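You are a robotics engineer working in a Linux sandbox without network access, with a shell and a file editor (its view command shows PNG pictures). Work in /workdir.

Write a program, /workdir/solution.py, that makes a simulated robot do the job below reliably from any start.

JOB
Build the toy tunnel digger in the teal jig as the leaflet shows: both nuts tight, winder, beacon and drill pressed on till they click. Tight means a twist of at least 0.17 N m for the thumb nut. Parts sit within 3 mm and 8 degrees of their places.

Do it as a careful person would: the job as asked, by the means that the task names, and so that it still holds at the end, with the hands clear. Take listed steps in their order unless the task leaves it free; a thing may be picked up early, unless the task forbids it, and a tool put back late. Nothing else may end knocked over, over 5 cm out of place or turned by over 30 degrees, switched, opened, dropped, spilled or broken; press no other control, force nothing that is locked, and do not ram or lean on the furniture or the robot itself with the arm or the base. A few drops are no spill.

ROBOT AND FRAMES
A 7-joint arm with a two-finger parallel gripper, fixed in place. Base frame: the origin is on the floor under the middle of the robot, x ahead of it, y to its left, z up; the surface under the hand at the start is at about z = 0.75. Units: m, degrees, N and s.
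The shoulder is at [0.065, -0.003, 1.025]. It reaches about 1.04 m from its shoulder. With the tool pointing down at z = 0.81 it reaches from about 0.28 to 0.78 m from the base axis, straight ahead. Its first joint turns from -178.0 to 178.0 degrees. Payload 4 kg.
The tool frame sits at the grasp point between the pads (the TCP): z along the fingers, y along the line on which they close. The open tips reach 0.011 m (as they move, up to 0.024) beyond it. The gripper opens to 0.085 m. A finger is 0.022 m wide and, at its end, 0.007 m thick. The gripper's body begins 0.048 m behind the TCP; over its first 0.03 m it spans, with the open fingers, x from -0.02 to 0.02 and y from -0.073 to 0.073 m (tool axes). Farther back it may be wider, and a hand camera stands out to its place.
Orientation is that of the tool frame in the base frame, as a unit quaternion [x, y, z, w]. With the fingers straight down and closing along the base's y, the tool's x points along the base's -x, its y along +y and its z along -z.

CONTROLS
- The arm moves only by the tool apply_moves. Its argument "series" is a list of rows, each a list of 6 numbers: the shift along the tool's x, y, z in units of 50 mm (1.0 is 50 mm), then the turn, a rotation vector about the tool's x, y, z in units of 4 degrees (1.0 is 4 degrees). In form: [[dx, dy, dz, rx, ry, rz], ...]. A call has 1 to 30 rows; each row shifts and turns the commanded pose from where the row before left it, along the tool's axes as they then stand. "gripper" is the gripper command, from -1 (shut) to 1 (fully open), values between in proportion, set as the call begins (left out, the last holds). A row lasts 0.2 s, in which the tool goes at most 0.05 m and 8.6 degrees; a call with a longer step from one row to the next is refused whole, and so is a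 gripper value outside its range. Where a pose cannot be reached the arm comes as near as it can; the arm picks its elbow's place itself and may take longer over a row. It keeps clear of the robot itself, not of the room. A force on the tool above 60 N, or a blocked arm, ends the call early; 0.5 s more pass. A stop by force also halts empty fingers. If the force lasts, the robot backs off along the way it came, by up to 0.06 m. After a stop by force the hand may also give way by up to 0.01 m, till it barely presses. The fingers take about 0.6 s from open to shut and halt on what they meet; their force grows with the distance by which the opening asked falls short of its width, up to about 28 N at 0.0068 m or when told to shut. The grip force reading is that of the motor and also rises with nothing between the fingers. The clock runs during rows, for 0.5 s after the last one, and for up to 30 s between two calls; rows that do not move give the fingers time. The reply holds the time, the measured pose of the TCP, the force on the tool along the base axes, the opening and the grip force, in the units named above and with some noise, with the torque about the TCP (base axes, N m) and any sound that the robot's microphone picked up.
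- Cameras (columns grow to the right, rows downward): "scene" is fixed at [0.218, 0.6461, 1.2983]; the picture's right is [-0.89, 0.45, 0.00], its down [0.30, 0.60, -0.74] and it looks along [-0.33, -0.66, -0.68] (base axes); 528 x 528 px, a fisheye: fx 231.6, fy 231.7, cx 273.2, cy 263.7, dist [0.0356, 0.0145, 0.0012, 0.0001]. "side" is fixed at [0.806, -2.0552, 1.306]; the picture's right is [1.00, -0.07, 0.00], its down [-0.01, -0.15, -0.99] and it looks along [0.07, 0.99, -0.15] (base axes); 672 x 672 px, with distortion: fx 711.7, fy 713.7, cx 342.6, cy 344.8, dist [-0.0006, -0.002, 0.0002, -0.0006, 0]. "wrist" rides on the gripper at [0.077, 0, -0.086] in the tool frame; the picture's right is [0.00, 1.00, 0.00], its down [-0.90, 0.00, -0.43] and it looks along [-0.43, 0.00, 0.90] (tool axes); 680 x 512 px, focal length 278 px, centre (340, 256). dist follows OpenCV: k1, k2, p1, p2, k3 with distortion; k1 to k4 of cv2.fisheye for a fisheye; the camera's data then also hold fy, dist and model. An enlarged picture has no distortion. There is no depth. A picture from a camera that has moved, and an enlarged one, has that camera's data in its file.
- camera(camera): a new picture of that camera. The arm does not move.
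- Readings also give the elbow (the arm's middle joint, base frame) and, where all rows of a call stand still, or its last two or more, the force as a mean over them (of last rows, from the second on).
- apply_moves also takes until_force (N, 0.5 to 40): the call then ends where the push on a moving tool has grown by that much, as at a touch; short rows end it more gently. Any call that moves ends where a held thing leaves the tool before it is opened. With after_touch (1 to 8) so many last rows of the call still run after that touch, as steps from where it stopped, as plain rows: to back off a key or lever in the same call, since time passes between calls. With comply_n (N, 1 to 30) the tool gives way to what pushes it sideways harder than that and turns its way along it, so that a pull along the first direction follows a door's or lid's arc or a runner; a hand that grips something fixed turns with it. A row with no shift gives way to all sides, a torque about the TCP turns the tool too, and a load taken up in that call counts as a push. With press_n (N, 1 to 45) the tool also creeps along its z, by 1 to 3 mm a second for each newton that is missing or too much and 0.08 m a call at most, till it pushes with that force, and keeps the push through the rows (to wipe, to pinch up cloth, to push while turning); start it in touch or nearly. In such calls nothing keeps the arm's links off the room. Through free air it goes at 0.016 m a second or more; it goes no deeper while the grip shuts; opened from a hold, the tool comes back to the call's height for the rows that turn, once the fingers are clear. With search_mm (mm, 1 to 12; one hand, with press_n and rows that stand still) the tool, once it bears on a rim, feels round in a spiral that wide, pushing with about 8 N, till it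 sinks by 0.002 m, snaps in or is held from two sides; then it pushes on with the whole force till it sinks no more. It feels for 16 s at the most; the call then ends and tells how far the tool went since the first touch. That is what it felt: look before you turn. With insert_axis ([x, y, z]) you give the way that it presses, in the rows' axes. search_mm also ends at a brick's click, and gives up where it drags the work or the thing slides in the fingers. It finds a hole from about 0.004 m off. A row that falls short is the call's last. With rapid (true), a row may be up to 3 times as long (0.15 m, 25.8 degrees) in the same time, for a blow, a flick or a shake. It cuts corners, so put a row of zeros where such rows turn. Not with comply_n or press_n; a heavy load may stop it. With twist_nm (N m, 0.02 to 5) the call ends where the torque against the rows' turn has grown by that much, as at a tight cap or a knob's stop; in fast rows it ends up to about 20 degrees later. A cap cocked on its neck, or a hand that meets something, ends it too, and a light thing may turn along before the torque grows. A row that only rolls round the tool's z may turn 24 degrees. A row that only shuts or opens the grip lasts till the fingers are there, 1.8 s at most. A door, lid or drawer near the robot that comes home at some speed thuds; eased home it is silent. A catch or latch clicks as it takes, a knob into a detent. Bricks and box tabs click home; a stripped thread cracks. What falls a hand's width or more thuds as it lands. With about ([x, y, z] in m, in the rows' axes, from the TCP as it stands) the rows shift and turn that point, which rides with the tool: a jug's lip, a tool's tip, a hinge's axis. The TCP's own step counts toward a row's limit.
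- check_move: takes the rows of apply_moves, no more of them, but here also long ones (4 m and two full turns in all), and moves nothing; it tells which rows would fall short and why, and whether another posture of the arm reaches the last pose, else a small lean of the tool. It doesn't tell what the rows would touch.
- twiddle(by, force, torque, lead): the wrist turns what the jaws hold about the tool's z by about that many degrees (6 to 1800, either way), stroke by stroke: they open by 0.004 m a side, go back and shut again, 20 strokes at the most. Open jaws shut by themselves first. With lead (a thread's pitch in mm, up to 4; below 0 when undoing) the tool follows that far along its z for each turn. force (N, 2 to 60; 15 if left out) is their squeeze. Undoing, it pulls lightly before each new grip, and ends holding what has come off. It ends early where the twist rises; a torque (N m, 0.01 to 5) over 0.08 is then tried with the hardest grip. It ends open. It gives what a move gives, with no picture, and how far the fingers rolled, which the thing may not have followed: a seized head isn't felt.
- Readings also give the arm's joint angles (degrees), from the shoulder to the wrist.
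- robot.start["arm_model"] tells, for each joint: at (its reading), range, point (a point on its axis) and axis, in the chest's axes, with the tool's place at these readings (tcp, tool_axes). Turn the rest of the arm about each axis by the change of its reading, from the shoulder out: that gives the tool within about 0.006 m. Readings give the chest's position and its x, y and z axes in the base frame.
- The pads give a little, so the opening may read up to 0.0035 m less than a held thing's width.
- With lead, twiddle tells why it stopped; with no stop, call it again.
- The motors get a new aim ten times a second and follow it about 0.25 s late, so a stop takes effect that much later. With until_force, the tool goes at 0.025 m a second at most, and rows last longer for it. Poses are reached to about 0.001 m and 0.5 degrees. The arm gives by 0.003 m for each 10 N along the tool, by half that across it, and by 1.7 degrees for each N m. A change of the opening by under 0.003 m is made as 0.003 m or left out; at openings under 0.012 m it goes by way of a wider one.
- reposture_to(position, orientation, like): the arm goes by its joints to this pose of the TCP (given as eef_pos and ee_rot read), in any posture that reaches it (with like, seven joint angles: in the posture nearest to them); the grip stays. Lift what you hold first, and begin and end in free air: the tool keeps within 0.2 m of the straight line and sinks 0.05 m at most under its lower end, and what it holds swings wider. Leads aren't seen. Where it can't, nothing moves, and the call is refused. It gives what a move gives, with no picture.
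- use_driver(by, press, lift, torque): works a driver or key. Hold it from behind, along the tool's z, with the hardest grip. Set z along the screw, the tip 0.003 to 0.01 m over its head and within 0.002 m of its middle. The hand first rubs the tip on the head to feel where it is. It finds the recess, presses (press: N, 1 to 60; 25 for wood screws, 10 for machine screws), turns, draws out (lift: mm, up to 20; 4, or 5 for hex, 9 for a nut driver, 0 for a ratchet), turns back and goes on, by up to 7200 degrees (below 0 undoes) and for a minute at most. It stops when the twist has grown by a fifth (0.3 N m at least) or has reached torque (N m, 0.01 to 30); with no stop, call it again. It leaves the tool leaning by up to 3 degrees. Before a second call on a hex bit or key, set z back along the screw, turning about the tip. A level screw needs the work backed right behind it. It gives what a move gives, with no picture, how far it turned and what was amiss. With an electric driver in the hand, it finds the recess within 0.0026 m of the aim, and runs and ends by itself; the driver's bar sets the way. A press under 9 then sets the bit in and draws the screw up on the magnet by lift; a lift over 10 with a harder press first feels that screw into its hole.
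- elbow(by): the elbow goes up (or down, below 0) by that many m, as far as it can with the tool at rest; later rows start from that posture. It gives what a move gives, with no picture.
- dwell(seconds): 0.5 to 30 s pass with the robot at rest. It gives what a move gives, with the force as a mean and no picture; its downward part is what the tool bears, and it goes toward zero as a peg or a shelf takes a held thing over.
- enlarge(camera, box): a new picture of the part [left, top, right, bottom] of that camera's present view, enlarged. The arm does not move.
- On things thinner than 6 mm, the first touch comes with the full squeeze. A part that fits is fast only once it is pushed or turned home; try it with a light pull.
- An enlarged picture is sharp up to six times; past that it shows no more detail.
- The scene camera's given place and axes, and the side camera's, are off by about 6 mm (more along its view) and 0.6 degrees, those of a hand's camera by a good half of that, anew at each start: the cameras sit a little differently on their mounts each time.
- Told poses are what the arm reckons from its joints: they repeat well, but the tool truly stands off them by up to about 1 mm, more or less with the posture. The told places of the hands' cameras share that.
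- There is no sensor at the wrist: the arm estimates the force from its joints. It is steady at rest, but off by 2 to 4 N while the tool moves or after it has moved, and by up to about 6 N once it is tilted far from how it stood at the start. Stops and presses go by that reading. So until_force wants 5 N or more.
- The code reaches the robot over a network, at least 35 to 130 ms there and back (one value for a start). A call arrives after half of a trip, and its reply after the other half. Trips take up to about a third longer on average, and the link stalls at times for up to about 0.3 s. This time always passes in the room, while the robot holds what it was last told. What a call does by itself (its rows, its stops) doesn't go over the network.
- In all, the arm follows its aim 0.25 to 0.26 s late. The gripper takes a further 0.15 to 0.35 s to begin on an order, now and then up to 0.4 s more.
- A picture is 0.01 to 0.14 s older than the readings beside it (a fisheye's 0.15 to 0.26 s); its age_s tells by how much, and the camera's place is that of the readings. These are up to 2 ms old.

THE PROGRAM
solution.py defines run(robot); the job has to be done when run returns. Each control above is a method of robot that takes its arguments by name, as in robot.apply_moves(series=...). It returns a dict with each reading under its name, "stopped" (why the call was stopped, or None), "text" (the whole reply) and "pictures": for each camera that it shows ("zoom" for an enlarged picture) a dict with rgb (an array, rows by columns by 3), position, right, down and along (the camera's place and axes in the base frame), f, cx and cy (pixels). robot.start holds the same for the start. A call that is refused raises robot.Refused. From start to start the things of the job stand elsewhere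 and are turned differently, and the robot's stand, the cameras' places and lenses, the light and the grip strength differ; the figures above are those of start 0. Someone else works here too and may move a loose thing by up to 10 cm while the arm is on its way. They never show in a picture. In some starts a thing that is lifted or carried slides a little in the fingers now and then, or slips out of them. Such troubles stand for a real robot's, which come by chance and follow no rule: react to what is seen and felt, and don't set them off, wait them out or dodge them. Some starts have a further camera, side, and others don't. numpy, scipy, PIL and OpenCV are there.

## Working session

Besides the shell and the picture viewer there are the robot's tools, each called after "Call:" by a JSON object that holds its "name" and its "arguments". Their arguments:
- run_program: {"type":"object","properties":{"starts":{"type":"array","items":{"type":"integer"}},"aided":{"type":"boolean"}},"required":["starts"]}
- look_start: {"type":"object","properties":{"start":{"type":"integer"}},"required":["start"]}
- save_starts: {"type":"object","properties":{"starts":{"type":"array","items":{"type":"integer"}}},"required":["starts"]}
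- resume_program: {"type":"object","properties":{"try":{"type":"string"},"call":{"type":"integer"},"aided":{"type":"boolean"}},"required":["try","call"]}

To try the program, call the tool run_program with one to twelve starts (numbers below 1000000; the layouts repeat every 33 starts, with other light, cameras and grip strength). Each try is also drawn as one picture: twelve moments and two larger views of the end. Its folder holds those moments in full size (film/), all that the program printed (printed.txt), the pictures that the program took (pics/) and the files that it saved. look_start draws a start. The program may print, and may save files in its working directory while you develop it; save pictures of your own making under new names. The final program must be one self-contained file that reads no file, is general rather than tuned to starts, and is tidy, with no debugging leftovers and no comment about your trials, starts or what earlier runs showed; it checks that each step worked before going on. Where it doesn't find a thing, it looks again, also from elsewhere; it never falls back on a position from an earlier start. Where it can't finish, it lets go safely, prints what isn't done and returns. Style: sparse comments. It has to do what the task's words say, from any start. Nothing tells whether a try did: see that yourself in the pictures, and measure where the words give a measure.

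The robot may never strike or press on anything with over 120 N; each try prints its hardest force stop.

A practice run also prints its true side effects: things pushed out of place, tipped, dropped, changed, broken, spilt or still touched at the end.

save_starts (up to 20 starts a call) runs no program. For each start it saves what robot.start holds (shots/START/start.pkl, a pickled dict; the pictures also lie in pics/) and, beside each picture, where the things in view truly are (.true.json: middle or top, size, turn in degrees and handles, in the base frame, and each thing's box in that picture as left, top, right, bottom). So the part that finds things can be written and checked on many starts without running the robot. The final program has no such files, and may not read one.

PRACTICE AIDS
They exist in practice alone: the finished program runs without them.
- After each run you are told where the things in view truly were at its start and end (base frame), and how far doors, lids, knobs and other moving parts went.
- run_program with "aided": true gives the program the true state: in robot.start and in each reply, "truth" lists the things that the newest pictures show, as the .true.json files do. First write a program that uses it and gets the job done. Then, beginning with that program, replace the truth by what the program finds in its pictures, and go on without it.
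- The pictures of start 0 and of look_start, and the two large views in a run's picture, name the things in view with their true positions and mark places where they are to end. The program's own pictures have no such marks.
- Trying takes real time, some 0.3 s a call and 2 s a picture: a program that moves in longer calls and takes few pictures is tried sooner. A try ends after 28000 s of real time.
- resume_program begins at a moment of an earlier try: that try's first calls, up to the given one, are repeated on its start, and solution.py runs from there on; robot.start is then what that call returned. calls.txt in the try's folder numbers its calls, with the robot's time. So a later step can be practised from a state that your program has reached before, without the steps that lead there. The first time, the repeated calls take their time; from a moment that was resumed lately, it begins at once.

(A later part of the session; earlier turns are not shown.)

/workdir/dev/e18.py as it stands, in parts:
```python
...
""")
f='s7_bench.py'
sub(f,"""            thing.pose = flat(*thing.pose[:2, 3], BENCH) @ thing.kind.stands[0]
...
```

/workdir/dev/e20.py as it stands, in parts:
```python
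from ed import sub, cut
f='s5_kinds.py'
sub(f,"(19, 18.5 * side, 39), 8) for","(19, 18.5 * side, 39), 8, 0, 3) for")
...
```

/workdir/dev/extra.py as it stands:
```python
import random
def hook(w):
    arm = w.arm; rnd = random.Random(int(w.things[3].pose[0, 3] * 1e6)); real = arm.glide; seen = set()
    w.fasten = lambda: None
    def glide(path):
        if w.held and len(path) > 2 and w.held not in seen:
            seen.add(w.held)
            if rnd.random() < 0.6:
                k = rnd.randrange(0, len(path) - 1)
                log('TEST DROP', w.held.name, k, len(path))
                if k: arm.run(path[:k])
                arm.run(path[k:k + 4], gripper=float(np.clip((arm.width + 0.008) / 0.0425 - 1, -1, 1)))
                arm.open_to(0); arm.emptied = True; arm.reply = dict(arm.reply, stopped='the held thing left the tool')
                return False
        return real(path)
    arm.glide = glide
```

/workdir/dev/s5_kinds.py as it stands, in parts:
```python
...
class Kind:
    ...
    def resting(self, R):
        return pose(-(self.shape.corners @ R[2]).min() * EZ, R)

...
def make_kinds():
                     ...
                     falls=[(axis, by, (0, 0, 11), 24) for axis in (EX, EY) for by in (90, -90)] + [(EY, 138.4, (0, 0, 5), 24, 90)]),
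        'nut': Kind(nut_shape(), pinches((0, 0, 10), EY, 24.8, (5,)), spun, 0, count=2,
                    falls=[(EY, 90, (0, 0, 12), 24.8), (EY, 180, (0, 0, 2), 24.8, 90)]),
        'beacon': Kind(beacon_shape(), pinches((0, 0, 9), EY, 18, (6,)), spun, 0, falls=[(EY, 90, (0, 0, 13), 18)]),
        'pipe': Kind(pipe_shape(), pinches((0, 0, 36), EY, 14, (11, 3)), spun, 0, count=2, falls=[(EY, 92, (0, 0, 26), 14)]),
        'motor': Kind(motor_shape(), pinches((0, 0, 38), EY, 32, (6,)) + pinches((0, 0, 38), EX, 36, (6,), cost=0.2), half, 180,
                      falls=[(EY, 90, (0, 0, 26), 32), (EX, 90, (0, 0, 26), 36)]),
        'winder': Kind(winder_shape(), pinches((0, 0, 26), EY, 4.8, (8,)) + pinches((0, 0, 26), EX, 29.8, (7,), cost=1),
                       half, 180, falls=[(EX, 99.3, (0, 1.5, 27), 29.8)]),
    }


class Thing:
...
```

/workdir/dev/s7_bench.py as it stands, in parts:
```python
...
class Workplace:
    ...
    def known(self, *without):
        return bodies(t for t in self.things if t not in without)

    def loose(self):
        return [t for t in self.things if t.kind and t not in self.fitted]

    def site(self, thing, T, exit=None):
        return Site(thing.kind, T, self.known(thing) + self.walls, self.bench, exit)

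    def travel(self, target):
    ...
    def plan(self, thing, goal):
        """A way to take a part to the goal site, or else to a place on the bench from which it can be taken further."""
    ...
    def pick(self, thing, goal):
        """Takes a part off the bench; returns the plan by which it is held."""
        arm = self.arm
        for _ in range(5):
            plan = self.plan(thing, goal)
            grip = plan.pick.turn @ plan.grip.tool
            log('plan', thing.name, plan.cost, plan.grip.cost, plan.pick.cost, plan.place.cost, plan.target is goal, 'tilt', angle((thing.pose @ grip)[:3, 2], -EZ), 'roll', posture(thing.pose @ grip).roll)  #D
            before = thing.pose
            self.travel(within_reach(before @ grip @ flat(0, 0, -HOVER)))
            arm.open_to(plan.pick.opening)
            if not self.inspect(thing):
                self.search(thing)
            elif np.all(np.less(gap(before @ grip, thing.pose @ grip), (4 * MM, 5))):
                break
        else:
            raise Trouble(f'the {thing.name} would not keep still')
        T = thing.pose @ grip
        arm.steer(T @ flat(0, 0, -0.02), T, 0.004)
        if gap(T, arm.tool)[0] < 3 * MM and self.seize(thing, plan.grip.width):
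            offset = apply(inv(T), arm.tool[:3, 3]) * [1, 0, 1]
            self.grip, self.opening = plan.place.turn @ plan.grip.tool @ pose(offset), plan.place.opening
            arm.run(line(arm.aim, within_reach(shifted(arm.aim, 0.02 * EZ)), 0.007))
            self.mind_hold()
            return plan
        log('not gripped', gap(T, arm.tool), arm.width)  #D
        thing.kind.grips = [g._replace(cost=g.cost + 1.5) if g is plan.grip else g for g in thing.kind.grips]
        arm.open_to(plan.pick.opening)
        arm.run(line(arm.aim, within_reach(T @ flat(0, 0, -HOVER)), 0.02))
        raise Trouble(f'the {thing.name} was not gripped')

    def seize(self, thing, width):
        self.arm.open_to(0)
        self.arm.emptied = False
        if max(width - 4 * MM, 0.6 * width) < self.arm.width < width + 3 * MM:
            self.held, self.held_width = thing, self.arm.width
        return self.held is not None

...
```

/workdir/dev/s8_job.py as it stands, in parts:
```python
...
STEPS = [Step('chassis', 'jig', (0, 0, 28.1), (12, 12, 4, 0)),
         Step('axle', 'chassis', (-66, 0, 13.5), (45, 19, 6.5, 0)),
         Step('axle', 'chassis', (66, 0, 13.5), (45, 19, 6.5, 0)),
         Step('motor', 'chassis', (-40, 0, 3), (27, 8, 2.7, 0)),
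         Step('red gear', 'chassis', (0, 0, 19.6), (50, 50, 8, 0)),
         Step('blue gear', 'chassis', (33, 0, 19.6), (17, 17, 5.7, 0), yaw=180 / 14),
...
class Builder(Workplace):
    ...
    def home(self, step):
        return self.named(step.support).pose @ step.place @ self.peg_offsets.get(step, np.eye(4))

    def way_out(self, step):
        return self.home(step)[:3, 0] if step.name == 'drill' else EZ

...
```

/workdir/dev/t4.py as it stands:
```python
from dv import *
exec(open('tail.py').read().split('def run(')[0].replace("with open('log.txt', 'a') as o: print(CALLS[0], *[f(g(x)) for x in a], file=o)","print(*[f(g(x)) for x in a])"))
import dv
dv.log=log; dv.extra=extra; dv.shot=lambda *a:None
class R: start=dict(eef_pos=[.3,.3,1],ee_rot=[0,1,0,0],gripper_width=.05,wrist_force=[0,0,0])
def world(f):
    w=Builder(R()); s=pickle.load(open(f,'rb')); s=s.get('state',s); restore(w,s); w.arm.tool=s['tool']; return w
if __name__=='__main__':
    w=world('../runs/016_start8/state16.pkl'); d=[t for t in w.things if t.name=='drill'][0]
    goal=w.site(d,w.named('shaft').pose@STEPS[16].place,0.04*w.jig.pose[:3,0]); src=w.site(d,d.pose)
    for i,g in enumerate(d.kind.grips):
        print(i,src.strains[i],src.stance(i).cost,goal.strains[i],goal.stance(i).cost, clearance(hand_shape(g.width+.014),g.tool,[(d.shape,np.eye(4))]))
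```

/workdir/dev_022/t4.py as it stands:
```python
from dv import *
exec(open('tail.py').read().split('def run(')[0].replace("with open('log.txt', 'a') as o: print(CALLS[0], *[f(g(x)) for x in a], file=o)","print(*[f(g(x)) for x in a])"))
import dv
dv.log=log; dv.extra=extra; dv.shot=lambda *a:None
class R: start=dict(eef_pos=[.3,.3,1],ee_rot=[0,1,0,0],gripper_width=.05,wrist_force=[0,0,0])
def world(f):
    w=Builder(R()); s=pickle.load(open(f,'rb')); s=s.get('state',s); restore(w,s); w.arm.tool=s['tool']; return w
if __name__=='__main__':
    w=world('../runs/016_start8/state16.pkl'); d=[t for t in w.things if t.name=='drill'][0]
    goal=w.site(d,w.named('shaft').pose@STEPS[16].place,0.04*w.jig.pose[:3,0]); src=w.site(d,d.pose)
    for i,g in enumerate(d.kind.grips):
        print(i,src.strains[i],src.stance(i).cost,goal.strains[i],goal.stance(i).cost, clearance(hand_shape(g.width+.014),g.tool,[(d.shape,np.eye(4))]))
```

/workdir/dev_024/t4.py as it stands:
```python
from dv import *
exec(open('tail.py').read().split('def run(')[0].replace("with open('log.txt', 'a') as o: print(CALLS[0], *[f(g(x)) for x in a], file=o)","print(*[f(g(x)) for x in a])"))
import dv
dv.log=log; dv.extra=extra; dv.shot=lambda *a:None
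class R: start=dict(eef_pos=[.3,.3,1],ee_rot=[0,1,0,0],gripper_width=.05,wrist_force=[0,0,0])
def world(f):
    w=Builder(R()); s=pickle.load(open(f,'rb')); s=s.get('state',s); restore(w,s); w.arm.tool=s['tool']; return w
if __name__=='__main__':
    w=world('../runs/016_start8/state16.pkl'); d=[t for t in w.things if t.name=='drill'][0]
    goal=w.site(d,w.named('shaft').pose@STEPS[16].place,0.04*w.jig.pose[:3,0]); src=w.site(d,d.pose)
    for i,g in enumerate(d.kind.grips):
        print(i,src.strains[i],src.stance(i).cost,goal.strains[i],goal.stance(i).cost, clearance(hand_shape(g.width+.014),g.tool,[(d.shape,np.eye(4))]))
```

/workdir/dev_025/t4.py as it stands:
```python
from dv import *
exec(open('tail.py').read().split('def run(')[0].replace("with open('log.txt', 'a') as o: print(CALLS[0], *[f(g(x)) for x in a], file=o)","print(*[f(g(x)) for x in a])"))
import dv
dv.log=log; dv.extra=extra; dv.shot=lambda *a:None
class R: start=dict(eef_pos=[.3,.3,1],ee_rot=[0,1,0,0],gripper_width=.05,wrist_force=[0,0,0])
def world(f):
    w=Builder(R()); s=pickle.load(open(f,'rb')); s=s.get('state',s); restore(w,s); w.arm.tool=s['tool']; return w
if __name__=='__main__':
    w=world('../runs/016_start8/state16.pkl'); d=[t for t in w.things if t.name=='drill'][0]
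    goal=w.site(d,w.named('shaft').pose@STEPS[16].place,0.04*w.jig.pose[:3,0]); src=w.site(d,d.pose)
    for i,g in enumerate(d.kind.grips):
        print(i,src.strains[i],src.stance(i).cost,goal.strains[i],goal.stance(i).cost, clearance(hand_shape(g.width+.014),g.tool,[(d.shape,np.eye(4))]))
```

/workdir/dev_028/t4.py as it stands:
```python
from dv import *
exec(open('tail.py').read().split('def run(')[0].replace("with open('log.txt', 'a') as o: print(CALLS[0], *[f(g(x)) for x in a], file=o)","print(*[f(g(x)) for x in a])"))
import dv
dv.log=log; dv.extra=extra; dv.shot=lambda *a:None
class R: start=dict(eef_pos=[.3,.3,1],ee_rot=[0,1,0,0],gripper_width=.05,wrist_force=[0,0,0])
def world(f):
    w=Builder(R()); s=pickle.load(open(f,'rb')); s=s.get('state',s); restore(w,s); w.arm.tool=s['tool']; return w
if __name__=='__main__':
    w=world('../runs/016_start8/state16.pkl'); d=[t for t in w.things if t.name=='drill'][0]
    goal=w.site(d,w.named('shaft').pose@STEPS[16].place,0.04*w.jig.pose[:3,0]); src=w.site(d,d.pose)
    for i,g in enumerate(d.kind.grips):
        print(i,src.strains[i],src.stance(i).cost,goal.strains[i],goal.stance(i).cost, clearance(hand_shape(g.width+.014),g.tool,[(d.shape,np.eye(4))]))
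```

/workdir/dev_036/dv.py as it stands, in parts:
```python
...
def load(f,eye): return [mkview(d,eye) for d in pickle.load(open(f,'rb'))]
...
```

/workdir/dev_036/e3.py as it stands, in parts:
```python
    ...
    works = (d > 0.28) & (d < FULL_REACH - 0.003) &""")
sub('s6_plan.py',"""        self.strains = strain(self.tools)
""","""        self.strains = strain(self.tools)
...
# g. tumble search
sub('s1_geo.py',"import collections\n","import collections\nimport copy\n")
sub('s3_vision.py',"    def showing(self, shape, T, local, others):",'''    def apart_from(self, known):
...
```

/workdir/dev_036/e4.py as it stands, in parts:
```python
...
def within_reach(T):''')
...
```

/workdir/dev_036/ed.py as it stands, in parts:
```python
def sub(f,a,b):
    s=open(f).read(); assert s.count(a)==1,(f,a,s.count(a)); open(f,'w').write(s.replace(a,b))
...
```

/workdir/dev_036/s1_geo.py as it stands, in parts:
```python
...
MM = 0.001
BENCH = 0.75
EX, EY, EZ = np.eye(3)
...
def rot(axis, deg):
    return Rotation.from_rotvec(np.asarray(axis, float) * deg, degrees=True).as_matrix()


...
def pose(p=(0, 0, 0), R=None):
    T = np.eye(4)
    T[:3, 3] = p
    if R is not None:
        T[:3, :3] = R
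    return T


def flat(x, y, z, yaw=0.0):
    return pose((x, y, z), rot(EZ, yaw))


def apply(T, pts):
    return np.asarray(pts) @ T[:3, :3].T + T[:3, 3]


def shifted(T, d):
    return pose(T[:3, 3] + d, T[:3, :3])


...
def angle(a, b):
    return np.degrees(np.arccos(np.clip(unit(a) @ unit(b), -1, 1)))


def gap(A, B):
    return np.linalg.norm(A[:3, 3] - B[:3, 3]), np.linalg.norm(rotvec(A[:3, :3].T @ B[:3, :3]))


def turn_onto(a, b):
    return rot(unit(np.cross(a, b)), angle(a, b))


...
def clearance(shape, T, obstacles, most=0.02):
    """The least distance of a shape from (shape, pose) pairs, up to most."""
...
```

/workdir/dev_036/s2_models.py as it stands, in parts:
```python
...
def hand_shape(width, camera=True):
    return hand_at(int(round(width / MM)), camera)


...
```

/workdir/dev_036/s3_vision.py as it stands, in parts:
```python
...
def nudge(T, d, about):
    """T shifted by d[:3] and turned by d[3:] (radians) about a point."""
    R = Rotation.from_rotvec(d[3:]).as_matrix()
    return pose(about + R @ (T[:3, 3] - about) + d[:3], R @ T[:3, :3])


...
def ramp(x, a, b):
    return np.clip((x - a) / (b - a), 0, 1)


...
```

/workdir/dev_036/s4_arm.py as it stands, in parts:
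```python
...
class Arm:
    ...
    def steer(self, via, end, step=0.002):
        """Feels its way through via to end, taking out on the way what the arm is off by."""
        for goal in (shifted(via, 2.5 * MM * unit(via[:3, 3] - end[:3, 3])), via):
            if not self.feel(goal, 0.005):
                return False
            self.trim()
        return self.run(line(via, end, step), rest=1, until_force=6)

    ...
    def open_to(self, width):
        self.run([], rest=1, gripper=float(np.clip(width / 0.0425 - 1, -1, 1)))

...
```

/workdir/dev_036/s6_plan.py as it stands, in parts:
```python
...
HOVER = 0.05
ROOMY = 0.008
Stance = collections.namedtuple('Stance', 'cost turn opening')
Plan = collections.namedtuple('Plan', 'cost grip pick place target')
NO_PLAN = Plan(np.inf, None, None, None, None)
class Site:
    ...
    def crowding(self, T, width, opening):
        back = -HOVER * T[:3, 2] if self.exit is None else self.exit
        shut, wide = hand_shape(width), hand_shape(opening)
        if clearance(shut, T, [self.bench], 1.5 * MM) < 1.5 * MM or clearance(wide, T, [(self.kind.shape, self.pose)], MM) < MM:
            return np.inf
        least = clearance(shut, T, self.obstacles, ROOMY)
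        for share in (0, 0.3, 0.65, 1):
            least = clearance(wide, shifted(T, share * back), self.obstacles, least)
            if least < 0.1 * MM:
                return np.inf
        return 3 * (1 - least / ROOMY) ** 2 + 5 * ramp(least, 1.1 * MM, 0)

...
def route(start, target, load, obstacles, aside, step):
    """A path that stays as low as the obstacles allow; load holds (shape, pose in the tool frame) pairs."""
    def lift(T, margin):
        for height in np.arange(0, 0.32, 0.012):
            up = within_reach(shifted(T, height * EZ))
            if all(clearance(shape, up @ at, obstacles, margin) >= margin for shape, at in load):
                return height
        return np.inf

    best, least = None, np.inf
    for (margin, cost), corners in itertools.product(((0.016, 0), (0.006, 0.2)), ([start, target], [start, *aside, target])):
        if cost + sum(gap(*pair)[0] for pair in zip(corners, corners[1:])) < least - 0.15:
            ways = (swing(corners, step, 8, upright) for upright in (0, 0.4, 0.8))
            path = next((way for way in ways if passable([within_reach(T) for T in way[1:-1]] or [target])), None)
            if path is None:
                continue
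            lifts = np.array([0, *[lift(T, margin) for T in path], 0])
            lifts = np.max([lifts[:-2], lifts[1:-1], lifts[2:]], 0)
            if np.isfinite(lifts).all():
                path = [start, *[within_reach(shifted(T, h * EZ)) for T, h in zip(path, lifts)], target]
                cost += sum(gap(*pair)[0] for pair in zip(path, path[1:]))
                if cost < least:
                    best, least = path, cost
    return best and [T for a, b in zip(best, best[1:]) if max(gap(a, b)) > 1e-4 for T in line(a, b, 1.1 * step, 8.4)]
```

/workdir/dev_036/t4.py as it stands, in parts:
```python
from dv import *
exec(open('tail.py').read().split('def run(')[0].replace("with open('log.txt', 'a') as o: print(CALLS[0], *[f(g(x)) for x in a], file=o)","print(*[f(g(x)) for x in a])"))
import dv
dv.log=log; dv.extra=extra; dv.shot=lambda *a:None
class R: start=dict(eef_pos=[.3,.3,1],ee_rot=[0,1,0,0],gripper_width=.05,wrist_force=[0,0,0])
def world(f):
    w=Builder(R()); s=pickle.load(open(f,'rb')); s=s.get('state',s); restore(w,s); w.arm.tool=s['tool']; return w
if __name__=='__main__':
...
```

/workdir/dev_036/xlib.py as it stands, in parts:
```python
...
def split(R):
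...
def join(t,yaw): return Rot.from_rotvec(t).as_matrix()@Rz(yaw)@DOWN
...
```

```bash
cd /workdir/runs; grep -n -i -A14 'TEST DROP winder' 038_start63/log.txt | cut -c1-220; echo; grep -n -i -A14 'TEST DROP winder' 038_start65/log.txt | cut -c1-220; echo; grep -l 'DROPPED winder' */log.txt; grep -h 'DROPPED' 0[0-3][0-7]*/log.txt 0[0-2]*/log.txt | sort -u | awk '{print $3}' | sort | uniq -c
```

```text
180:343 TEST DROP winder 15 17
181-346 glide stopped the held thing left the tool (0.000697 0.188) (50.10 47.80 -19.30 61.20 14.70 73.40 67.90) ()
182-346 TROUBLE the winder slipped out
183-347 DROPPED winder (-0.041 0.002 0.16) ()
184-349 search winder 1 ((0.42 (77.30 33.25 9.10)) (0.34 (93.22 27.31 -0.0306)) (0.28 (94.83 28.88 0.0696)))
185-349 study winder 0 0.012 () False
186-355 study winder 3 0.012 (0.45 0.45 0.45 0.28 0.26 0.21 0.16 0.09 0.08 0.06) (104.83 (0.00433 0.0739 0.0065))
187-355 TROUBLE no grip on the winder
188-357 search winder 1 ((0.28 (-15.50 -2.73 0.134)) (0.28 (-15.67 -2.28 0.222)) (0.22 (-57.83 31.20 9.92)))
189-359 study winder 1 0.012 (0.28 0.28 0.27 0.27 0.27 0.27 0.22 0.16 0.00 0.00) (104.46 (-0.0117 0.0543 0.015))
190-361 study winder 1 0.012 (0.26 0.25 0.24 0.23 0.22 0.16 0.16 0.15 0.14) (99.30 (-0.0458 0.0721 0.00713))
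191-367 study winder 3 0.012 (0.12 0.12 0.11 0.1 0.1 0.00 0.00 0.00) (0.00 (0.0961 0.061 0.0159))
192-373 study winder 3 0.07 (0.37 0.36 0.32 0.32 0.00 0.00 0.00 0.00) (99.30 (0.00494 0.0738 0.00622))
193-373 TROUBLE no grip on the winder
194-375 search winder 1 ((0.27 (-76.78 50.07 9.58)) (0.25 (-15.84 -2.72 0.141)) (0.24 (-53.31 27.37 9.33)))

230:480 TEST DROP winder 3 25
231-483 glide stopped the held thing left the tool (0.36 125.24) (36.10 49.30 13.70 69.20 -11.80 62.70 -12.30) ()
232-483 TROUBLE the winder slipped out
233-484 DROPPED winder (0.311 0.041 0.093) ()
234-486 search winder 1 ((0.38 (58.86 -31.55 8.65)) (0.38 (59.12 -32.01 8.54)) (0.38 (59.12 -32.01 8.54)))
235-493 study winder 3 0.012 (0.37 0.37 0.34 0.34 0.31 0.25 0.13 0.12 0.09 0.08 0.08) (103.40 (0.375 0.0759 0.00657))
236-493 TROUBLE no grip on the winder
237-495 search winder 1 ((0.37 (-11.88 -10.80 8.57)) (0.36 (-11.58 -11.17 8.45)) (0.36 (-11.47 -11.21 8.38)))
238-502 study winder 3 0.012 (0.38 0.38 0.35 0.35 0.33 0.07 0.07 0.07) (104.17 (0.375 0.0757 0.00672))
239-502 TROUBLE no grip on the winder
240-504 search winder 1 ((0.35 (-11.66 -11.03 8.47)) (0.35 (-11.66 -11.03 8.47)) (0.28 (-9.59 -12.51 9.23)))
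241-511 study winder 3 0.012 (0.38 0.38 0.38 0.35 0.35 0.33 0.07 0.06 0.06) (104.43 (0.375 0.0757 0.00653))
242-511 TROUBLE no grip on the winder
243-513 search winder 1 ((0.36 (-11.82 -10.34 8.34)) (0.36 (-11.99 -10.19 8.43)) (0.29 (-9.47 -12.09 9.26)))
244-520 study winder 3 0.012 (0.4 0.4 0.36 0.36 0.35 0.08 0.08 0.08) (104.29 (0.375 0.0759 0.00648))

021_start2/log.txt
022_start2/log.txt
038_start63/log.txt
038_start65/log.txt
      9 axle
      2 beacon
      1 blue
      3 cab
      3 chassis
      4 motor
      5 nut
      4 pipe
      4 red
      2 seat
      5 shell
      3 winder
```

```bash
cd /workdir/runs; ls 038_start65/v049*.jpg 038_start63/v035*.jpg; python - <<'E'
import cv2,numpy as np,glob
fs=sorted(glob.glob('038_start65/v0493*.jpg'))+sorted(glob.glob('038_start63/v0355*.jpg'))
ims=[cv2.resize(cv2.imread(f),(544,410)) for f in fs]
cv2.imwrite('/workdir/m.jpg',np.vstack([np.hstack(ims[:3]),np.hstack(ims[3:6])]))
E
grep -A12 'DROPPED winder' 022_start2/log.txt | cut -c1-200 | head -50
```

```text
038_start63/v03550.jpg
038_start63/v03551.jpg
038_start63/v03552.jpg
038_start63/v03590.jpg
038_start65/v04930.jpg
038_start65/v04931.jpg
038_start65/v04932.jpg
462 DROPPED winder (0.291 -0.019 0.095) ()
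464 search winder 0 ((0.49 (28.31 -31.90 0.085)) (0.49 (28.31 -31.90 0.085)) (0.48 (28.35 -31.92 0.0535)))
468 study winder 2 (0.61 0.61 0.61 0.14 0.12 0.11) 0.00
468 plan winder 2.63 0.00 0.206 0.422 True tilt 0.00 roll -82.31
473 inspect winder (0.83 0.36) 192 moved (-0.199 -0.15 0.00) 0.187
482 toy shell 0.789 0.787 153 (0.14 -0.181 0.00) 0.0219
482 hold 0.654 (-0.634 -0.517 -0.002) -0.00 | 0.552 (-0.016 -0.521 -0.352) -0.8 | 0.495 (-1.80 -0.8 1.60) 0.5 | w 4.70 
482 support motor 0.181 17 (-0.267 -0.45 -0.00) -0.000759 tilt 0.162 posture (0.6 68.40 87.10 0.2)
485 insert (0.2 0.9 1.40) force (0.6 -2.80 6.10) ()
486 press 10 (-0.067 0.94 0.26) (heard: snap)
490 toy shell 0.877 0.898 111 (0.00 -0.097 0.00) 0.0358
490 placed winder 0.784 0.781 190 (-0.1 1.10 0.00) 0.154 free 0.786 (-0.4 1.00 0.9) (-0.037 -0.594 0.216)
490 === step 11 seat clock 853.70 real 1320.65
```

View /workdir/m.jpg

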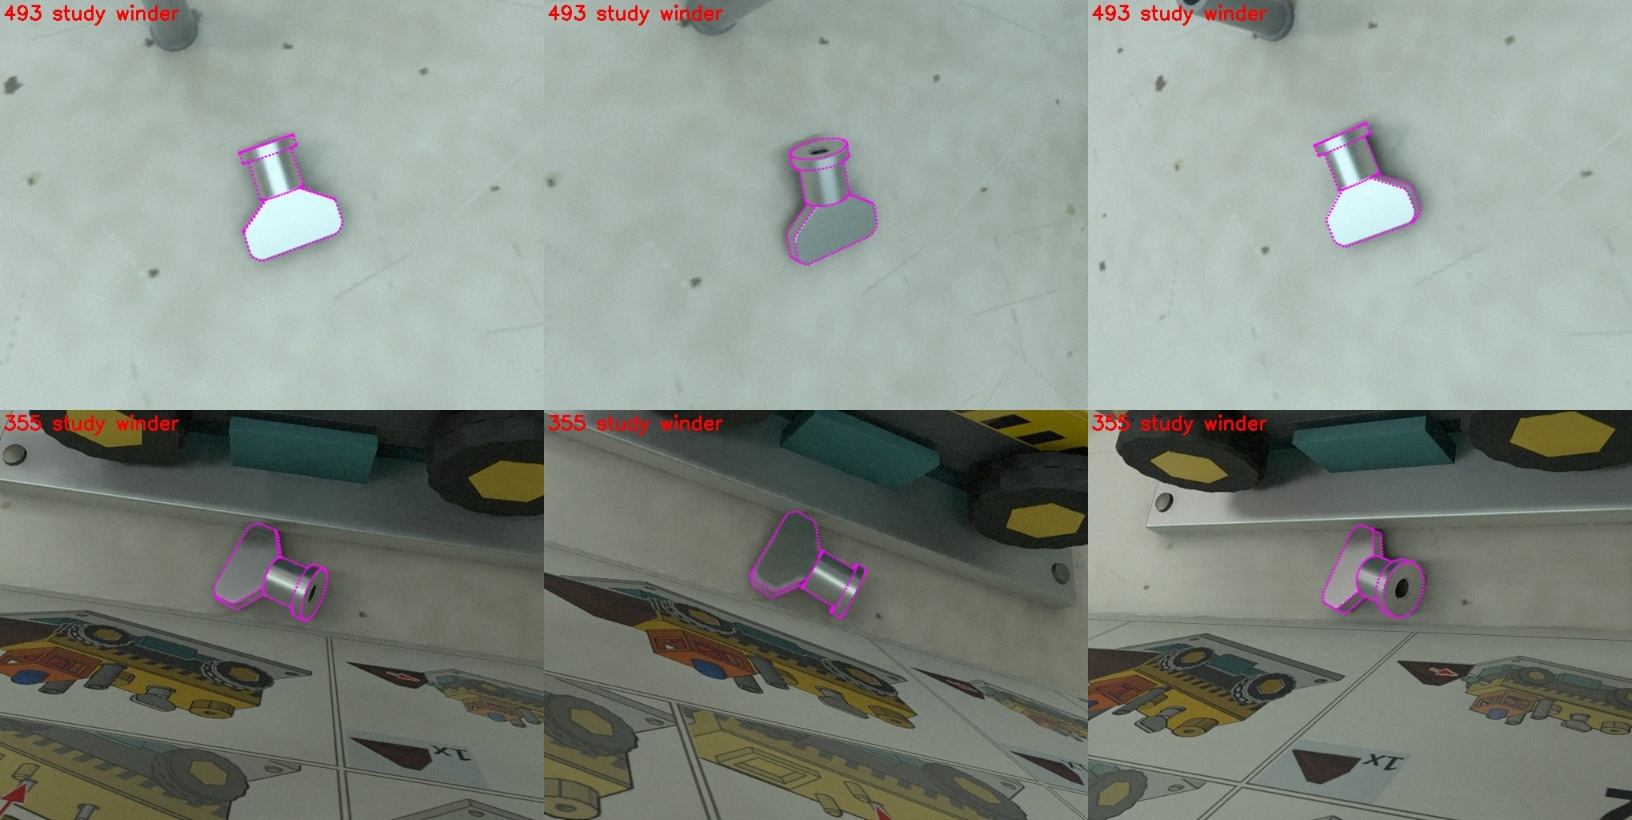

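```bash
cd /workdir/dev; mv extra.py extra_stress.py; cat dv.py | head -30; cat > t37.py <<'E'
from t4 import *
import sys
for f,T0_ in (('038_start65/v04930.pkl',None),('038_start63/v03550.pkl',None)):
    w=world('../runs/'+f)
    import glob,os
    later=sorted(glob.glob('../runs/'+f.split('/')[0]+'/v0*.pkl')); 
    nxt=[x for x in later if os.path.basename(x)>os.path.basename(f)[:5]+'9'][0]
    s=pickle.load(open(nxt,'rb'))['state']
    names=[n for n,T in s['things']]
    print(nxt,names)
    break
k=w.kinds['winder']
print(len(k.grips))
for g in k.grips[36:][::2]:
    S=k.stands[1]; T=S@g.tool
    print(np.round(g.tool[:3,3]/MM,1), round(angle(T[:3,2],-EZ)), round(angle(g.tool[:3,2],-EZ)), round(g.width/MM,1), round(g.cost,2), 'bench', round(clearance(hand_shape(g.width),flat(0,0,BENCH)@T,[w.bench])/MM,2), 'self', round(clearance(hand_shape(g.width+.0065),g.tool,[(k.shape,np.eye(4))])/MM,1))
E
python t37.py
```

```text
import pickle,glob,os,sys,time
for _f in sorted(glob.glob('/workdir/dev/s[1-9]_*.py')): exec(compile(open(_f).read(),_f,'exec'))
np.set_printoptions(precision=4,suppress=True,linewidth=160)
class Eye: 
    def __init__(s,m=None,white=(255,255,255)): s.mount=TOLD_MOUNT.copy() if m is None else m; s.white=np.array(white,'f4')
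def mkview(d,eye):
    v=View.__new__(View); v.tool,v.f,v.centre,v.width=d['tool'],d['f'],d['centre'],d['width']; v.rgb=d['rgb'].astype('f4'); v.size=np.array(v.rgb.shape[1::-1]); v.cache={}; v.eye=eye; return v
def load(f,eye): return [mkview(d,eye) for d in pickle.load(open(f,'rb'))]
def draw(view,items,gamma=0.7,others=()):
    im=(255*(view.rgb/255)**gamma).astype('u1').copy()
    for i,(shape,T) in enumerate(items):
        pts,px,n=view.edges(shape,T,[o for j,o in enumerate(items) if j!=i]+list(others),most=5000)
        for p,q in zip(px,n):
            t=np.array([q[1],-q[0]])*1.0
            cv2.line(im,tuple(np.round((p-t)*16).astype(int)),tuple(np.round((p+t)*16).astype(int)),(255,0,255),1,cv2.LINE_AA,4)
    return im
def sheet(ims,cols,path='/workdir/pics/m.png',flip=True,scale=1):
    ims=[i[::-1,::-1] if flip else i for i in ims]
    while len(ims)%cols: ims.append(ims[0]*0)
    W=np.vstack([np.hstack(ims[i:i+cols]) for i in range(0,len(ims),cols)])
    if scale!=1: W=cv2.resize(W,None,fx=scale,fy=scale,interpolation=cv2.INTER_AREA)
    cv2.imwrite(path,W[...,::-1])
../runs/038_start65/v05020.pkl ['jig', 'leaflet', 'drill', 'axle', 'cab', 'shaft', 'seat', 'nut', 'beacon', 'pipe', 'pipe', 'red gear', 'rest', 'chassis', 'axle', 'motor', 'blue gear', 'shell', 'nut']
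58
[ 0.  22.2 20.6] 27 126 29.8 1.01 bench 2.1 self 3.1
[ 0.  22.  27.2] 9 108 29.8 0.84 bench 1.95 self 3.1
[ 0. 21. 20.] 9 90 29.8 0.84 bench 1.99 self 3.1
[ 0.  23.1 27.4] 29 70 29.8 1.01 bench 2.01 self 3.1
[ 0.  22.7 32.2] 43 56 29.8 1.01 bench 1.99 self 3.1
[ 0.  21.3 36.2] 54 45 29.8 1.01 bench 1.98 self 3.1
[ 0.  18.  12.8] 0 99 33.9 2.75 bench 2.07 self 3.0
[ 0.6 20.2 12.4] 18 99 33.9 2.93 bench 2.01 self 2.9
[-0.6 20.2 12.4] 18 99 33.9 2.93 bench 2.01 self 2.9
[-5.7 20.  12.4] 36 98 33.9 3.01 bench 2.09 self 2.7
[ 5.7 20.  12.4] 36 98 33.9 3.01 bench 2.09 self 2.7
```

```bash
cd /workdir/dev; python - <<'E'
from ed import *
sub('s5_kinds.py',"falls=[(EX, 99.3, (0, 1.5, 27), 29.8)]","falls=[(EX, 103, (0, 1.5, 27), 29.8)]")
E
cat ed.py; python t37.py | tail -12; grep -n -A12 'TEST DROP chassis' ../runs/038_start68/log.txt | cut -c1-200; grep -n -A25 'TEST DROP chassis' ../runs/038_start65/log.txt | cut -c1-200
```

```text
def sub(f,a,b):
    s=open(f).read(); assert s.count(a)==1,(f,a,s.count(a)); open(f,'w').write(s.replace(a,b))
def cut(f,a,b,new):
    s=open(f).read(); i=s.index(a); j=s.index(b,i) if b else len(s); open(f,'w').write(s[:i]+new+s[j:])
58
[ 0.  22.9 20.7] 23 126 29.8 1.1 bench 2.09 self 3.1
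[ 0.  22.7 27.5] 5 108 29.8 0.93 bench 1.92 self 3.1
[ 0. 22. 20.] 13 90 29.8 1.01 bench 1.93 self 3.1
[ 0.  23.9 26.7] 33 70 29.8 1.1 bench 2.02 self 3.1
[ 0.  23.6 31.7] 47 56 29.8 1.1 bench 2.22 self 3.1
[ 0.  22.3 35.8] 58 45 29.8 1.1 bench 2.3 self 3.1
[ 0.  18.  11.3] 0 103 34.2 2.92 bench 2.22 self 3.4
[ 1.4 19.9 10.9] 18 102 34.2 3.01 bench 1.94 self 3.1
[-1.4 19.9 10.9] 18 102 34.2 3.01 bench 1.94 self 2.9
[-5.6 19.7 10.9] 36 100 34.2 3.1 bench 1.93 self 2.9
[ 5.6 19.7 10.9] 36 100 34.2 3.1 bench 1.93 self 3.3
25:36 TEST DROP chassis 15 34
26-39 glide stopped the held thing left the tool (0.271 58.67) (47.20 41.90 -16.30 49.50 6.70 76.00 18.10) (heard: thud heard: thud, thud)
27-39 TROUBLE the chassis slipped out
28-40 DROPPED chassis (-0.128 0.065 0.289) (heard: thud heard: thud, thud)
29-42 search chassis 1 ((0.09 (-160.88 -64.29 27.89)) (0.06 (-179.45 50.95 27.85)) (0.05 (-206.29 -1.31 27.83)))
30-49 study chassis 3 0.042 (0.3 0.09 0.09 0.09 0.09 0.09 0.09 0.06 0.06 0.05 0.03 0.03) (115.80 (-0.26 -0.0694 0.0222))
31-49 TOUCHED axle
32-51 inspect axle (0.02 0.01) 213 moved (1.60 8.10 0.00) 0.772
33-53 search axle 1 ((0.47 (-77.23 35.95 26.15)) (0.47 (-77.43 36.00 26.06)) (0.47 (-76.87 36.17 26.78)))
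34-60 study axle 3 0.0231 (0.55 0.54 0.54 0.49 0.49 0.48 0.48 0.48 0.48 0.48 0.39 0.08) (8.28 (-0.308 -0.0513 0.028))
35-60 TROUBLE no grip on the chassis
36-62 search chassis 1 ((0.17 (19.38 -12.02 27.70)) (0.16 (-36.97 110.18 27.75)) (0.16 (-38.69 111.61 28.60)))
37-69 study chassis 3 0.042 (0.23 0.12 0.11 0.08 0.07 0.06 0.05 0.03 0.03 0.03 0.02 0.02) (111.54 (-0.264 -0.0712 0.0254))
27:48 TEST DROP chassis 38 40
28-52 glide stopped the held thing left the tool (0.00136 0.32) (47.10 43.90 7.80 86.50 -36.10 57.00 -64.20) ()
29-52 TROUBLE the chassis slipped out
30-53 DROPPED chassis (0.047 0.00 0.093) ()
31-55 search chassis 1 ((0.00 (59.04 9.55 0.0827)) (0.00 (104.36 89.47 0.0974)) (0.00 (115.85 89.60 0.0292)))
32-61 study chassis 3 0.07 (0.31 0.31 0.24 0.21 0.14 0.12 0.00 0.00 0.00 0.00 0.00 0.00) (3.75 (0.00147 0.000383 0.0689))
33-61 plan chassis 3.13 0.00 0.236 0.899 True tilt 3.75 roll 69.21
34-62 glide stopped stopped in row 13: the force on the tool passed its limit at 60 N (the readings are from after the stop); the commanded pose is now the measured one (0.00856 0.454) (50.20 45.30 -2
35-62 TROUBLE the arm was stopped on its way
36-62 plan chassis 3.13 0.00 0.236 0.899 True tilt 3.75 roll 69.21
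37-63 glide stopped stopped in row 5: the force on the tool passed its limit at 60 N (the readings are from after the stop); the commanded pose is now the measured one (0.00797 0.292) (50.10 45.50 -24
38-63 TROUBLE the arm was stopped on its way
39-63 plan chassis 3.13 0.00 0.236 0.899 True tilt 3.75 roll 69.21
40-67 inspect chassis (0.23 0.00 0.21 0.00) 1799 moved (-4.10 3.10 -0.00) 0.0328
41-69 search chassis 1 ((0.00 (96.64 90.75 0.115)) (0.00 (120.13 87.88 0.0666)) (0.00 (120.13 87.88 0.0666)))
42-75 study chassis 3 0.07 (0.31 0.3 0.22 0.21 0.17 0.09 0.00 0.00 0.00 0.00 0.00 0.00) (0.136 (-0.000207 0.000416 0.0629))
43-75 plan chassis 3.95 0.00 1.05 0.899 True tilt 0.136 roll 74.02
44-79 inspect chassis (0.55 0.00 0.35 0.00) 1770 moved (-0.198 -0.193 -0.00) 0.017
45-86 toy jig 0.689 0.728 358 (0.077 -0.203 -0.00) -0.0053
46-86 hold 0.585 (0.044 -0.244 -0.031) 0.1 | 0.518 (0.037 -0.242 -0.323) 0.00 | 0.459 (0.071 -0.249 -0.33) -0.00 | w 56.00 
47-86 support jig 0.678 358 (-0.103 -0.003 -0.00) -0.00962 tilt 0.115 posture (0.6 55.50 74.10 0.00 0.2)
48-89 insert (0.047 0.587 0.366) force (0.5 -0.9 4.10) ()
49-93 toy jig 0.687 0.687 578 (0.072 0.062 -0.00) 0.0777
50-93 placed chassis 0.554 0.557 1758 (0.04 0.758 0.135) -0.225
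51-93   rival 0.95 0.618
52-93 === step 1 axle clock 247.00 real 880.51
```

```bash
cd /workdir/dev; cat rp.py; python rp.py ../runs/038_start65 53 68 2>&1 | cut -c1-330; grep -l 'passed its limit' ../runs/*/log.txt
```

```text
import sys,re
d,a,b=sys.argv[1],int(sys.argv[2]),int(sys.argv[3])
for l in open(f'/workdir/runs/{d}/replies.txt'):
    n=int(l.split()[0])
    if a<=n<=b:
        head=l[:l.index('}')+1]
        g=lambda k: (re.search(r"'%s': (\[[^\]]*\]|[^,]*)"%k,l[len(head):]) or [0,''])[1]
        print(head[:90], g('clock'), g('eef_pos'), 'F',g('wrist_force'),'T',g('torque'),'w',g('gripper_width'),g('grasp_force'),g('stopped')[:60], g('heard'))
53 apply_moves {'series': 1, 'gripper': -1.0} 127.8 [0.3628, 0.4508, 0.8426] F [1.3, -2.0, 1.6] T [0.36, 0.25, -0.22] w 0.0 24.0 None 
54 apply_moves {'series': 17} 131.8 [0.3222, 0.4685, 1.0178] F [0.9, -0.1, -0.6] T [-0.01, 0.08, -0.11] w 0.0 23.5 None 
55 enlarge {'camera': 'wrist', 'box': [200, 54, 480, 265]}   F  T  w   None 
56 apply_moves {'series': 3} 135.0 [0.3207, 0.4659, 1.0333] F [1.6, 0.2, -0.5] T [0.08, 0.21, -0.23] w 0.0 23.2 None 
57 enlarge {'camera': 'wrist', 'box': [79, 0, 556, 360]}   F  T  w   None 
58 apply_moves {'series': 6} 136.9 [0.3985, 0.3733, 0.997] F [0.8, -1.8, -0.6] T [0.37, 0.22, -0.09] w 0.0 23.7 None 
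59 enlarge {'camera': 'wrist', 'box': [130, 0, 598, 352]}   F  T  w   None 
60 apply_moves {'series': 9} 139.5 [0.2006, 0.4839, 0.9977] F [1.1, -0.2, 0.6] T [0.05, -0.02, 0.03] w 0.0 24.0 None 
61 enlarge {'camera': 'wrist', 'box': [29, 0, 540, 384]}   F  T  w   None 
62 apply_moves {'series': 13} 172.5 [0.3278, 0.4853, 0.8765] F [1.8, -1.3, 3.1] T [0.02, 0.16, 0.0] w 0.0 19.5 'stopped in row 13: the force on the tool passed its limit a 
63 apply_moves {'series': 5} 174.1 [0.3287, 0.4859, 0.8759] F [1.2, -0.5, -0.4] T [0.07, 0.21, 0.07] w 0.0 23.2 'stopped in row 5: the force on the tool passed its limit at 
64 apply_moves {'series': 5} 175.9 [0.328, 0.4856, 0.8706] F [0.9, -1.4, 4.2] T [0.18, 0.18, 0.05] w 0.0 20.0 None 
65 elbow {'by': 0.25} 177.0 [0.328, 0.4856, 0.8706] F [0.8, -1.0, 4.3] T [0.1, 0.21, 0.02] w 0.0 20.2 None 
66 apply_moves {'series': 1, 'gripper': 0.6470588235294119} 178.5 [0.3276, 0.485, 0.8686] F [0.7, -0.6, -1.2] T [0.06, -0.07, -0.18] w 0.0699 0.1 None 
67 enlarge {'camera': 'wrist', 'box': [95, 32, 592, 407]}   F  T  w   None 
68 apply_moves {'series': 12} 183.0 [0.3228, 0.4679, 1.0158] F [1.2, -0.8, -0.2] T [0.23, 0.22, -0.18] w 0.0699 0.1 None 
../runs/038_start65/log.txt
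```

```bash
cd /workdir/dev; cat > t38.py <<'E'
from t4 import *
import sys
# carry heights, planned offline from saved states
for st in sys.argv[1:]:
    out=[]
    for k in range(17):
        try: w=world(f'../runs/{st}/state{k}.pkl')
        except FileNotFoundError: continue
        step=STEPS[k]
        thing=min([t for t in w.loose() if t.name == step.name], key=lambda t: gap(t.pose, w.home(step))[0])
        goal=w.site(thing, w.home(step), (step.entry + 0.015) * w.way_out(step))
        try: plan=w.plan(thing,goal)
        except Blocked: out.append('B'); continue
        w.held=thing; w.grip=plan.place.turn@plan.grip.tool; w.arm.width=plan.grip.width
        w.arm.aim=within_reach(shifted(thing.pose@plan.pick.turn@plan.grip.tool,0.02*EZ))
        tgt=within_reach(shifted(plan.target.pose,(step.entry+0.015)*w.way_out(step) if plan.target is goal else 0.025*EZ)@w.grip)
        P=[]
        w.arm.glide=lambda p:(P.append(p),True)[1]
        t0=time.time(); w.travel(tgt); p=P[0]
        low=[apply(T@inv(w.grip),thing.shape.corners)[:,2].min()-BENCH for T in p]
        out.append('%s %d/%d(%d)'%(step.name[:3],max(low)*1000,low[-1]*1000,len(p)))
    print(st,' '.join(out),flush=True)
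E
(python t38.py 036_start48 036_start50 036_start51 036_start52 036_start53 036_start54 038_start68 > a.txt &  python t38.py 036_start55 036_start57 036_start59 036_start60 036_start61 038_start64 >b.txt; wait); cat a.txt b.txt
```

```text
036_start48 cha 84/55(14) axl 136/75(12) axl 129/75(23) mot 127/73(12) red 130/113(16) blu 128/80(21) sha 129/81(13) she 132/113(17) nut 134/122(15) nut 132/122(17) win 134/119(20) sea 70/25(19) cab 154/130(12) bea 164/148(18) pip 177/114(16) pip 174/114(25) dri 86/26(10)
036_start50 cha 83/55(17) axl 131/75(13) axl 127/75(22) mot 129/73(19) red 129/113(22) blu 130/80(17) sha 129/81(14) she 228/113(29) nut 133/122(16) nut 134/122(16) win 130/118(23) sea 129/105(18) cab 146/130(17) bea 164/148(18) pip 178/114(19) pip 178/114(20) dri 98/26(10)
036_start51 cha 96/25(41) axl 131/75(13) axl 129/75(21) mot 127/73(14) red 130/113(17) blu 128/80(19) sha 129/81(13) she 171/25(35) nut 134/122(11) nut 135/122(17) win 131/119(18) sea 131/105(18) cab 148/130(21) bea 162/148(16) pip 177/114(17) pip 174/114(25) dri 26/26(5)
036_start52 cha 82/55(16) axl 128/75(11) axl 128/75(20) mot 125/73(19) red 129/113(16) blu 128/80(15) sha 129/81(12) she 132/113(18) nut 134/122(16) nut 130/122(22) win 131/118(23) sea 25/25(16) cab 148/130(23) bea 172/148(12) pip 178/114(20) pip 179/114(23) dri 98/26(10)
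036_start53 cha 195/55(24) axl 131/75(12) axl 128/75(22) mot 126/73(19) red 126/113(18) blu 131/80(13) sha 129/81(14) she 133/113(15) nut 134/122(15) nut 134/122(14) win 131/119(28) sea 129/105(10) cab 147/130(19) bea 163/148(17) pip 180/114(23) pip 174/114(27) dri 62/26(8)
036_start54 cha 71/55(14) axl 128/75(14) axl 128/75(26) mot 126/73(19) red 131/113(18) blu 128/80(13) sha 129/81(12) she 125/25(36) nut 134/122(12) nut 134/122(14) win 130/118(23) sea 129/105(21) cab 154/130(12) bea 165/148(20) pip 167/114(16) pip 166/114(16) dri 86/26(10)
038_start68 cha 292/54(34)
036_start55 cha 237/25(45) axl 131/75(12) axl 129/75(20) mot 126/73(19) red 130/113(16) blu 128/80(21) sha 129/81(15) she 128/25(34) nut 134/122(16) nut 134/122(15) win 131/119(19) sea 129/105(21) cab 146/130(15) bea 163/148(16) pip 178/114(18) pip 174/114(22) dri 98/26(10)
036_start57 cha 77/55(13) axl 131/74(12) axl 127/74(21) mot 127/73(15) red 131/112(14) blu 128/79(17) sha 129/81(14) she 130/113(24) nut 135/121(13) nut 135/121(12) win 131/118(16) sea 134/104(13) cab 146/129(20) bea 168/147(18) pip 178/113(20) pip 161/113(21) dri 62/26(8)
036_start59 cha 81/54(14) axl 130/74(12) axl 128/74(22) mot 126/73(20) red 127/112(14) blu 128/79(16) sha 130/81(15) she 178/113(27) nut 135/121(14) nut 131/121(15) win 132/118(16) sea 128/104(17) cab 147/129(20) bea 171/147(15) pip 167/113(15) pip 177/113(17) dri 85/25(10)
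036_start60 cha 235/55(28) axl 127/74(26) axl 127/74(26) mot 126/73(18) red 128/112(12) blu 130/79(15) sha 129/81(12) she 131/113(16) nut 134/122(13) nut 135/122(13) win 130/118(25) sea 37/25(13) cab 146/130(13) bea 163/148(18) pip 177/114(18) pip 174/114(22) dri 98/26(10)
036_start61 cha 70/55(13) axl 127/75(12) axl 128/75(21) mot 128/73(15) red 130/113(19) blu 128/80(23) sha 129/81(13) she 155/113(26) nut 135/122(16) nut 134/122(14) win 133/119(18) sea 129/105(15) cab 147/130(19) bea 178/148(12) pip 179/114(20) pip 174/114(26) dri 62/26(8)
038_start64 cha 69/54(13) axl 127/74(13) axl 125/74(29)
```

```bash
cd /workdir/dev; python - <<'E'
from ed import *
sub('s6_plan.py',"cost += sum(gap(*pair)[0] for pair in zip(path, path[1:]))","cost += length(path) + 3 * (max(T[2, 3] for T in path) - max(start[2, 3], target[2, 3]))")
sub('s6_plan.py',"if cost + sum(gap(*pair)[0] for pair in zip(corners, corners[1:])) < least - 0.15:","if cost + length(corners) < least - 0.15:")
sub('s1_geo.py',"def turn_onto(a, b):","def length(path):\n    return sum(gap(A, B)[0] for A, B in zip(path, path[1:]))\n\n\ndef turn_onto(a, b):")
sub('s7_bench.py',"""            self.travel(within_reach(before @ grip @ flat(0, 0, -HOVER)))
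            arm.open_to(plan.pick.opening)
""","""            hover = within_reach(before @ grip @ flat(0, 0, -HOVER))
            if clearance(hand_shape(arm.width), hover, self.known()) < 4 * MM:
                self.travel(within_reach(shifted(hover, 0.04 * EZ)))
                arm.open_to(plan.pick.opening)
            self.travel(hover)
            arm.open_to(plan.pick.opening)
""")
E
(python t38.py 036_start48 036_start50 036_start51 036_start53 038_start68 > a.txt &  python t38.py 036_start55 036_start59 036_start60 036_start61  >b.txt; wait); cat a.txt b.txt
```

```text
036_start48 cha 84/55(14) axl 136/75(12) axl 129/75(23) mot 121/73(13) red 130/113(16) blu 116/80(23) sha 117/81(13) she 132/113(17) nut 134/122(15) nut 132/122(17) win 134/119(20) sea 56/25(15) cab 154/130(12) bea 164/148(18) pip 177/114(16) pip 174/114(25) dri 86/26(10)
036_start50 cha 83/55(17) axl 131/75(13) axl 127/75(22) mot 121/73(19) red 129/113(22) blu 116/80(18) sha 117/81(14) she 131/113(31) nut 133/122(16) nut 134/122(16) win 130/118(23) sea 129/105(18) cab 146/130(17) bea 164/148(18) pip 150/114(16) pip 178/114(20) dri 98/26(10)
036_start51 cha 96/25(41) axl 131/75(13) axl 129/75(21) mot 121/73(14) red 130/113(17) blu 116/80(20) sha 118/81(12) she 121/25(38) nut 134/122(11) nut 135/122(17) win 131/119(18) sea 131/105(18) cab 148/130(21) bea 162/148(16) pip 177/114(17) pip 150/114(24) dri 26/26(5)
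036_start53 cha 78/55(22) axl 131/75(12) axl 128/75(22) mot 126/73(19) red 126/113(18) blu 116/80(13) sha 117/81(14) she 133/113(15) nut 134/122(15) nut 134/122(14) win 131/119(28) sea 129/105(10) cab 147/130(19) bea 163/148(17) pip 150/114(19) pip 174/114(27) dri 62/26(8)
038_start68 cha 83/54(26)
036_start55 cha 93/25(52) axl 131/75(12) axl 129/75(20) mot 126/73(19) red 130/113(16) blu 128/80(21) sha 117/81(15) she 128/25(34) nut 134/122(16) nut 134/122(15) win 131/119(19) sea 129/105(21) cab 146/130(15) bea 163/148(16) pip 150/114(15) pip 150/114(25) dri 98/26(10)
036_start59 cha 81/54(14) axl 130/74(12) axl 128/74(22) mot 126/73(20) red 127/112(14) blu 115/79(17) sha 118/81(16) she 178/113(27) nut 135/121(14) nut 131/121(15) win 132/118(16) sea 128/104(17) cab 147/129(20) bea 171/147(15) pip 149/113(13) pip 177/113(17) dri 85/25(10)
036_start60 cha 94/55(28) axl 127/74(26) axl 127/74(26) mot 126/73(18) red 128/112(12) blu 115/79(14) sha 117/81(13) she 131/113(16) nut 134/122(13) nut 135/122(13) win 130/118(25) sea 37/25(13) cab 146/130(13) bea 163/148(18) pip 150/114(16) pip 150/114(19) dri 98/26(10)
036_start61 cha 70/55(13) axl 127/75(12) axl 128/75(21) mot 121/73(16) red 130/113(19) blu 116/80(22) sha 117/81(13) she 155/113(26) nut 135/122(16) nut 134/122(14) win 133/119(18) sea 129/105(15) cab 147/130(19) bea 178/148(12) pip 179/114(20) pip 150/114(26) dri 62/26(8)
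```

```bash
cd /workdir/dev; python - <<'E'
from ed import *
sub('s6_plan.py',"""        if clearance(shut, T, [self.bench], 1.5 * MM) < 1.5 * MM or clearance(wide, T, [(self.kind.shape, self.pose)], MM) < MM:
""","""        dip = OFF_BENCH - clearance(shut, T, [self.bench], OFF_BENCH)
        if dip > OFF_BENCH or clearance(wide, T, [(self.kind.shape, self.pose)], MM) < MM:
""")
sub('s6_plan.py',"return 3 * (1 - least / ROOMY) ** 2 + 5 * ramp(least, 1.1 * MM, 0)","return 3 * (1 - least / ROOMY) ** 2 + 5 * ramp(least, 1.1 * MM, 0) + 5 * (dip > 0) + dip / MM")
sub('s6_plan.py',"ROOMY = 0.008\n","ROOMY = 0.008\nOFF_BENCH = 1.5 * MM\n")
sub('s7_bench.py',"""        arm.steer(T @ flat(0, 0, -0.02), T, 0.004)
        if gap(T, arm.tool)[0] < 3 * MM and self.seize(thing, plan.grip.width):
""","""        end = shifted(T, (OFF_BENCH - clearance(hand_shape(plan.grip.width), T, [self.bench], OFF_BENCH)) * EZ)
        arm.steer(end @ flat(0, 0, -0.02), end, 0.004)
        if gap(end, arm.tool)[0] < 3 * MM and self.seize(thing, plan.grip.width):
""")
E
cat > t39.py <<'E'
from t4 import *
for f,at in (('038_start65/v04930.pkl',(0.375,0.0759)),('038_start63/v03550.pkl',(0.0043,0.0739))):
    w=world('../runs/'+f); k=w.kinds['winder']
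    th=Thing('winder',k.shape,np.eye(4),k); w.things.append(th); w.held=None
    step=STEPS[10]; goal=w.site(th,w.home(step),0.034*EZ)
    for tilt,dz in ((103,0),(104.5,0.5),(104.5,-0.5)):
      for yaw in range(0,360,45):
        S=k.resting(rot(EX,103)); S=nudge(S,np.r_[0,0,dz*MM,np.radians(tilt-103),0,0],apply(S,k.shape.middle))
        th.pose=w.jig.pose@flat(*at,0,yaw)@shifted(S,-apply(S,k.shape.middle)*[1,1,0])
        t0=time.time()
        try: p=w.plan(th,goal); print('  ',yaw,round(p.cost,1),round(angle(p.target.pose[:3,2],EZ)),'%.1fs'%(time.time()-t0),end='')
        except Blocked: print('  ',yaw,'blocked',end='')
      print()
E
python t39.py
```

```text
   0 11.6 103 0.3s   45 11.7 103 0.2s   90 11.7 103 0.2s   135 11.6 103 0.2s   180 11.6 103 0.2s   225 11.7 103 0.2s   270 10.8 0 0.2s   315 11.8 103 0.2s
   0 11.6 103 0.2s   45 11.7 103 0.3s   90 11.7 103 0.3s   135 11.5 103 0.3s   180 11.5 103 0.3s   225 11.7 103 0.3s   270 11.7 103 0.4s   315 11.9 103 0.2s
   0 16.8 103 0.3s   45 16.9 103 0.3s   90 16.9 103 0.3s   135 16.8 103 0.3s   180 16.7 103 0.3s   225 16.9 103 0.3s   270 16.9 103 0.4s   315 17.2 103 0.3s
   0 blocked   45 blocked   90 blocked   135 blocked   180 blocked   225 blocked   270 blocked   315 blocked
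   0 blocked   45 blocked   90 blocked   135 blocked   180 blocked   225 blocked   270 blocked   315 blocked
   0 blocked   45 blocked   90 blocked   135 blocked   180 blocked   225 blocked   270 blocked   315 blocked
```

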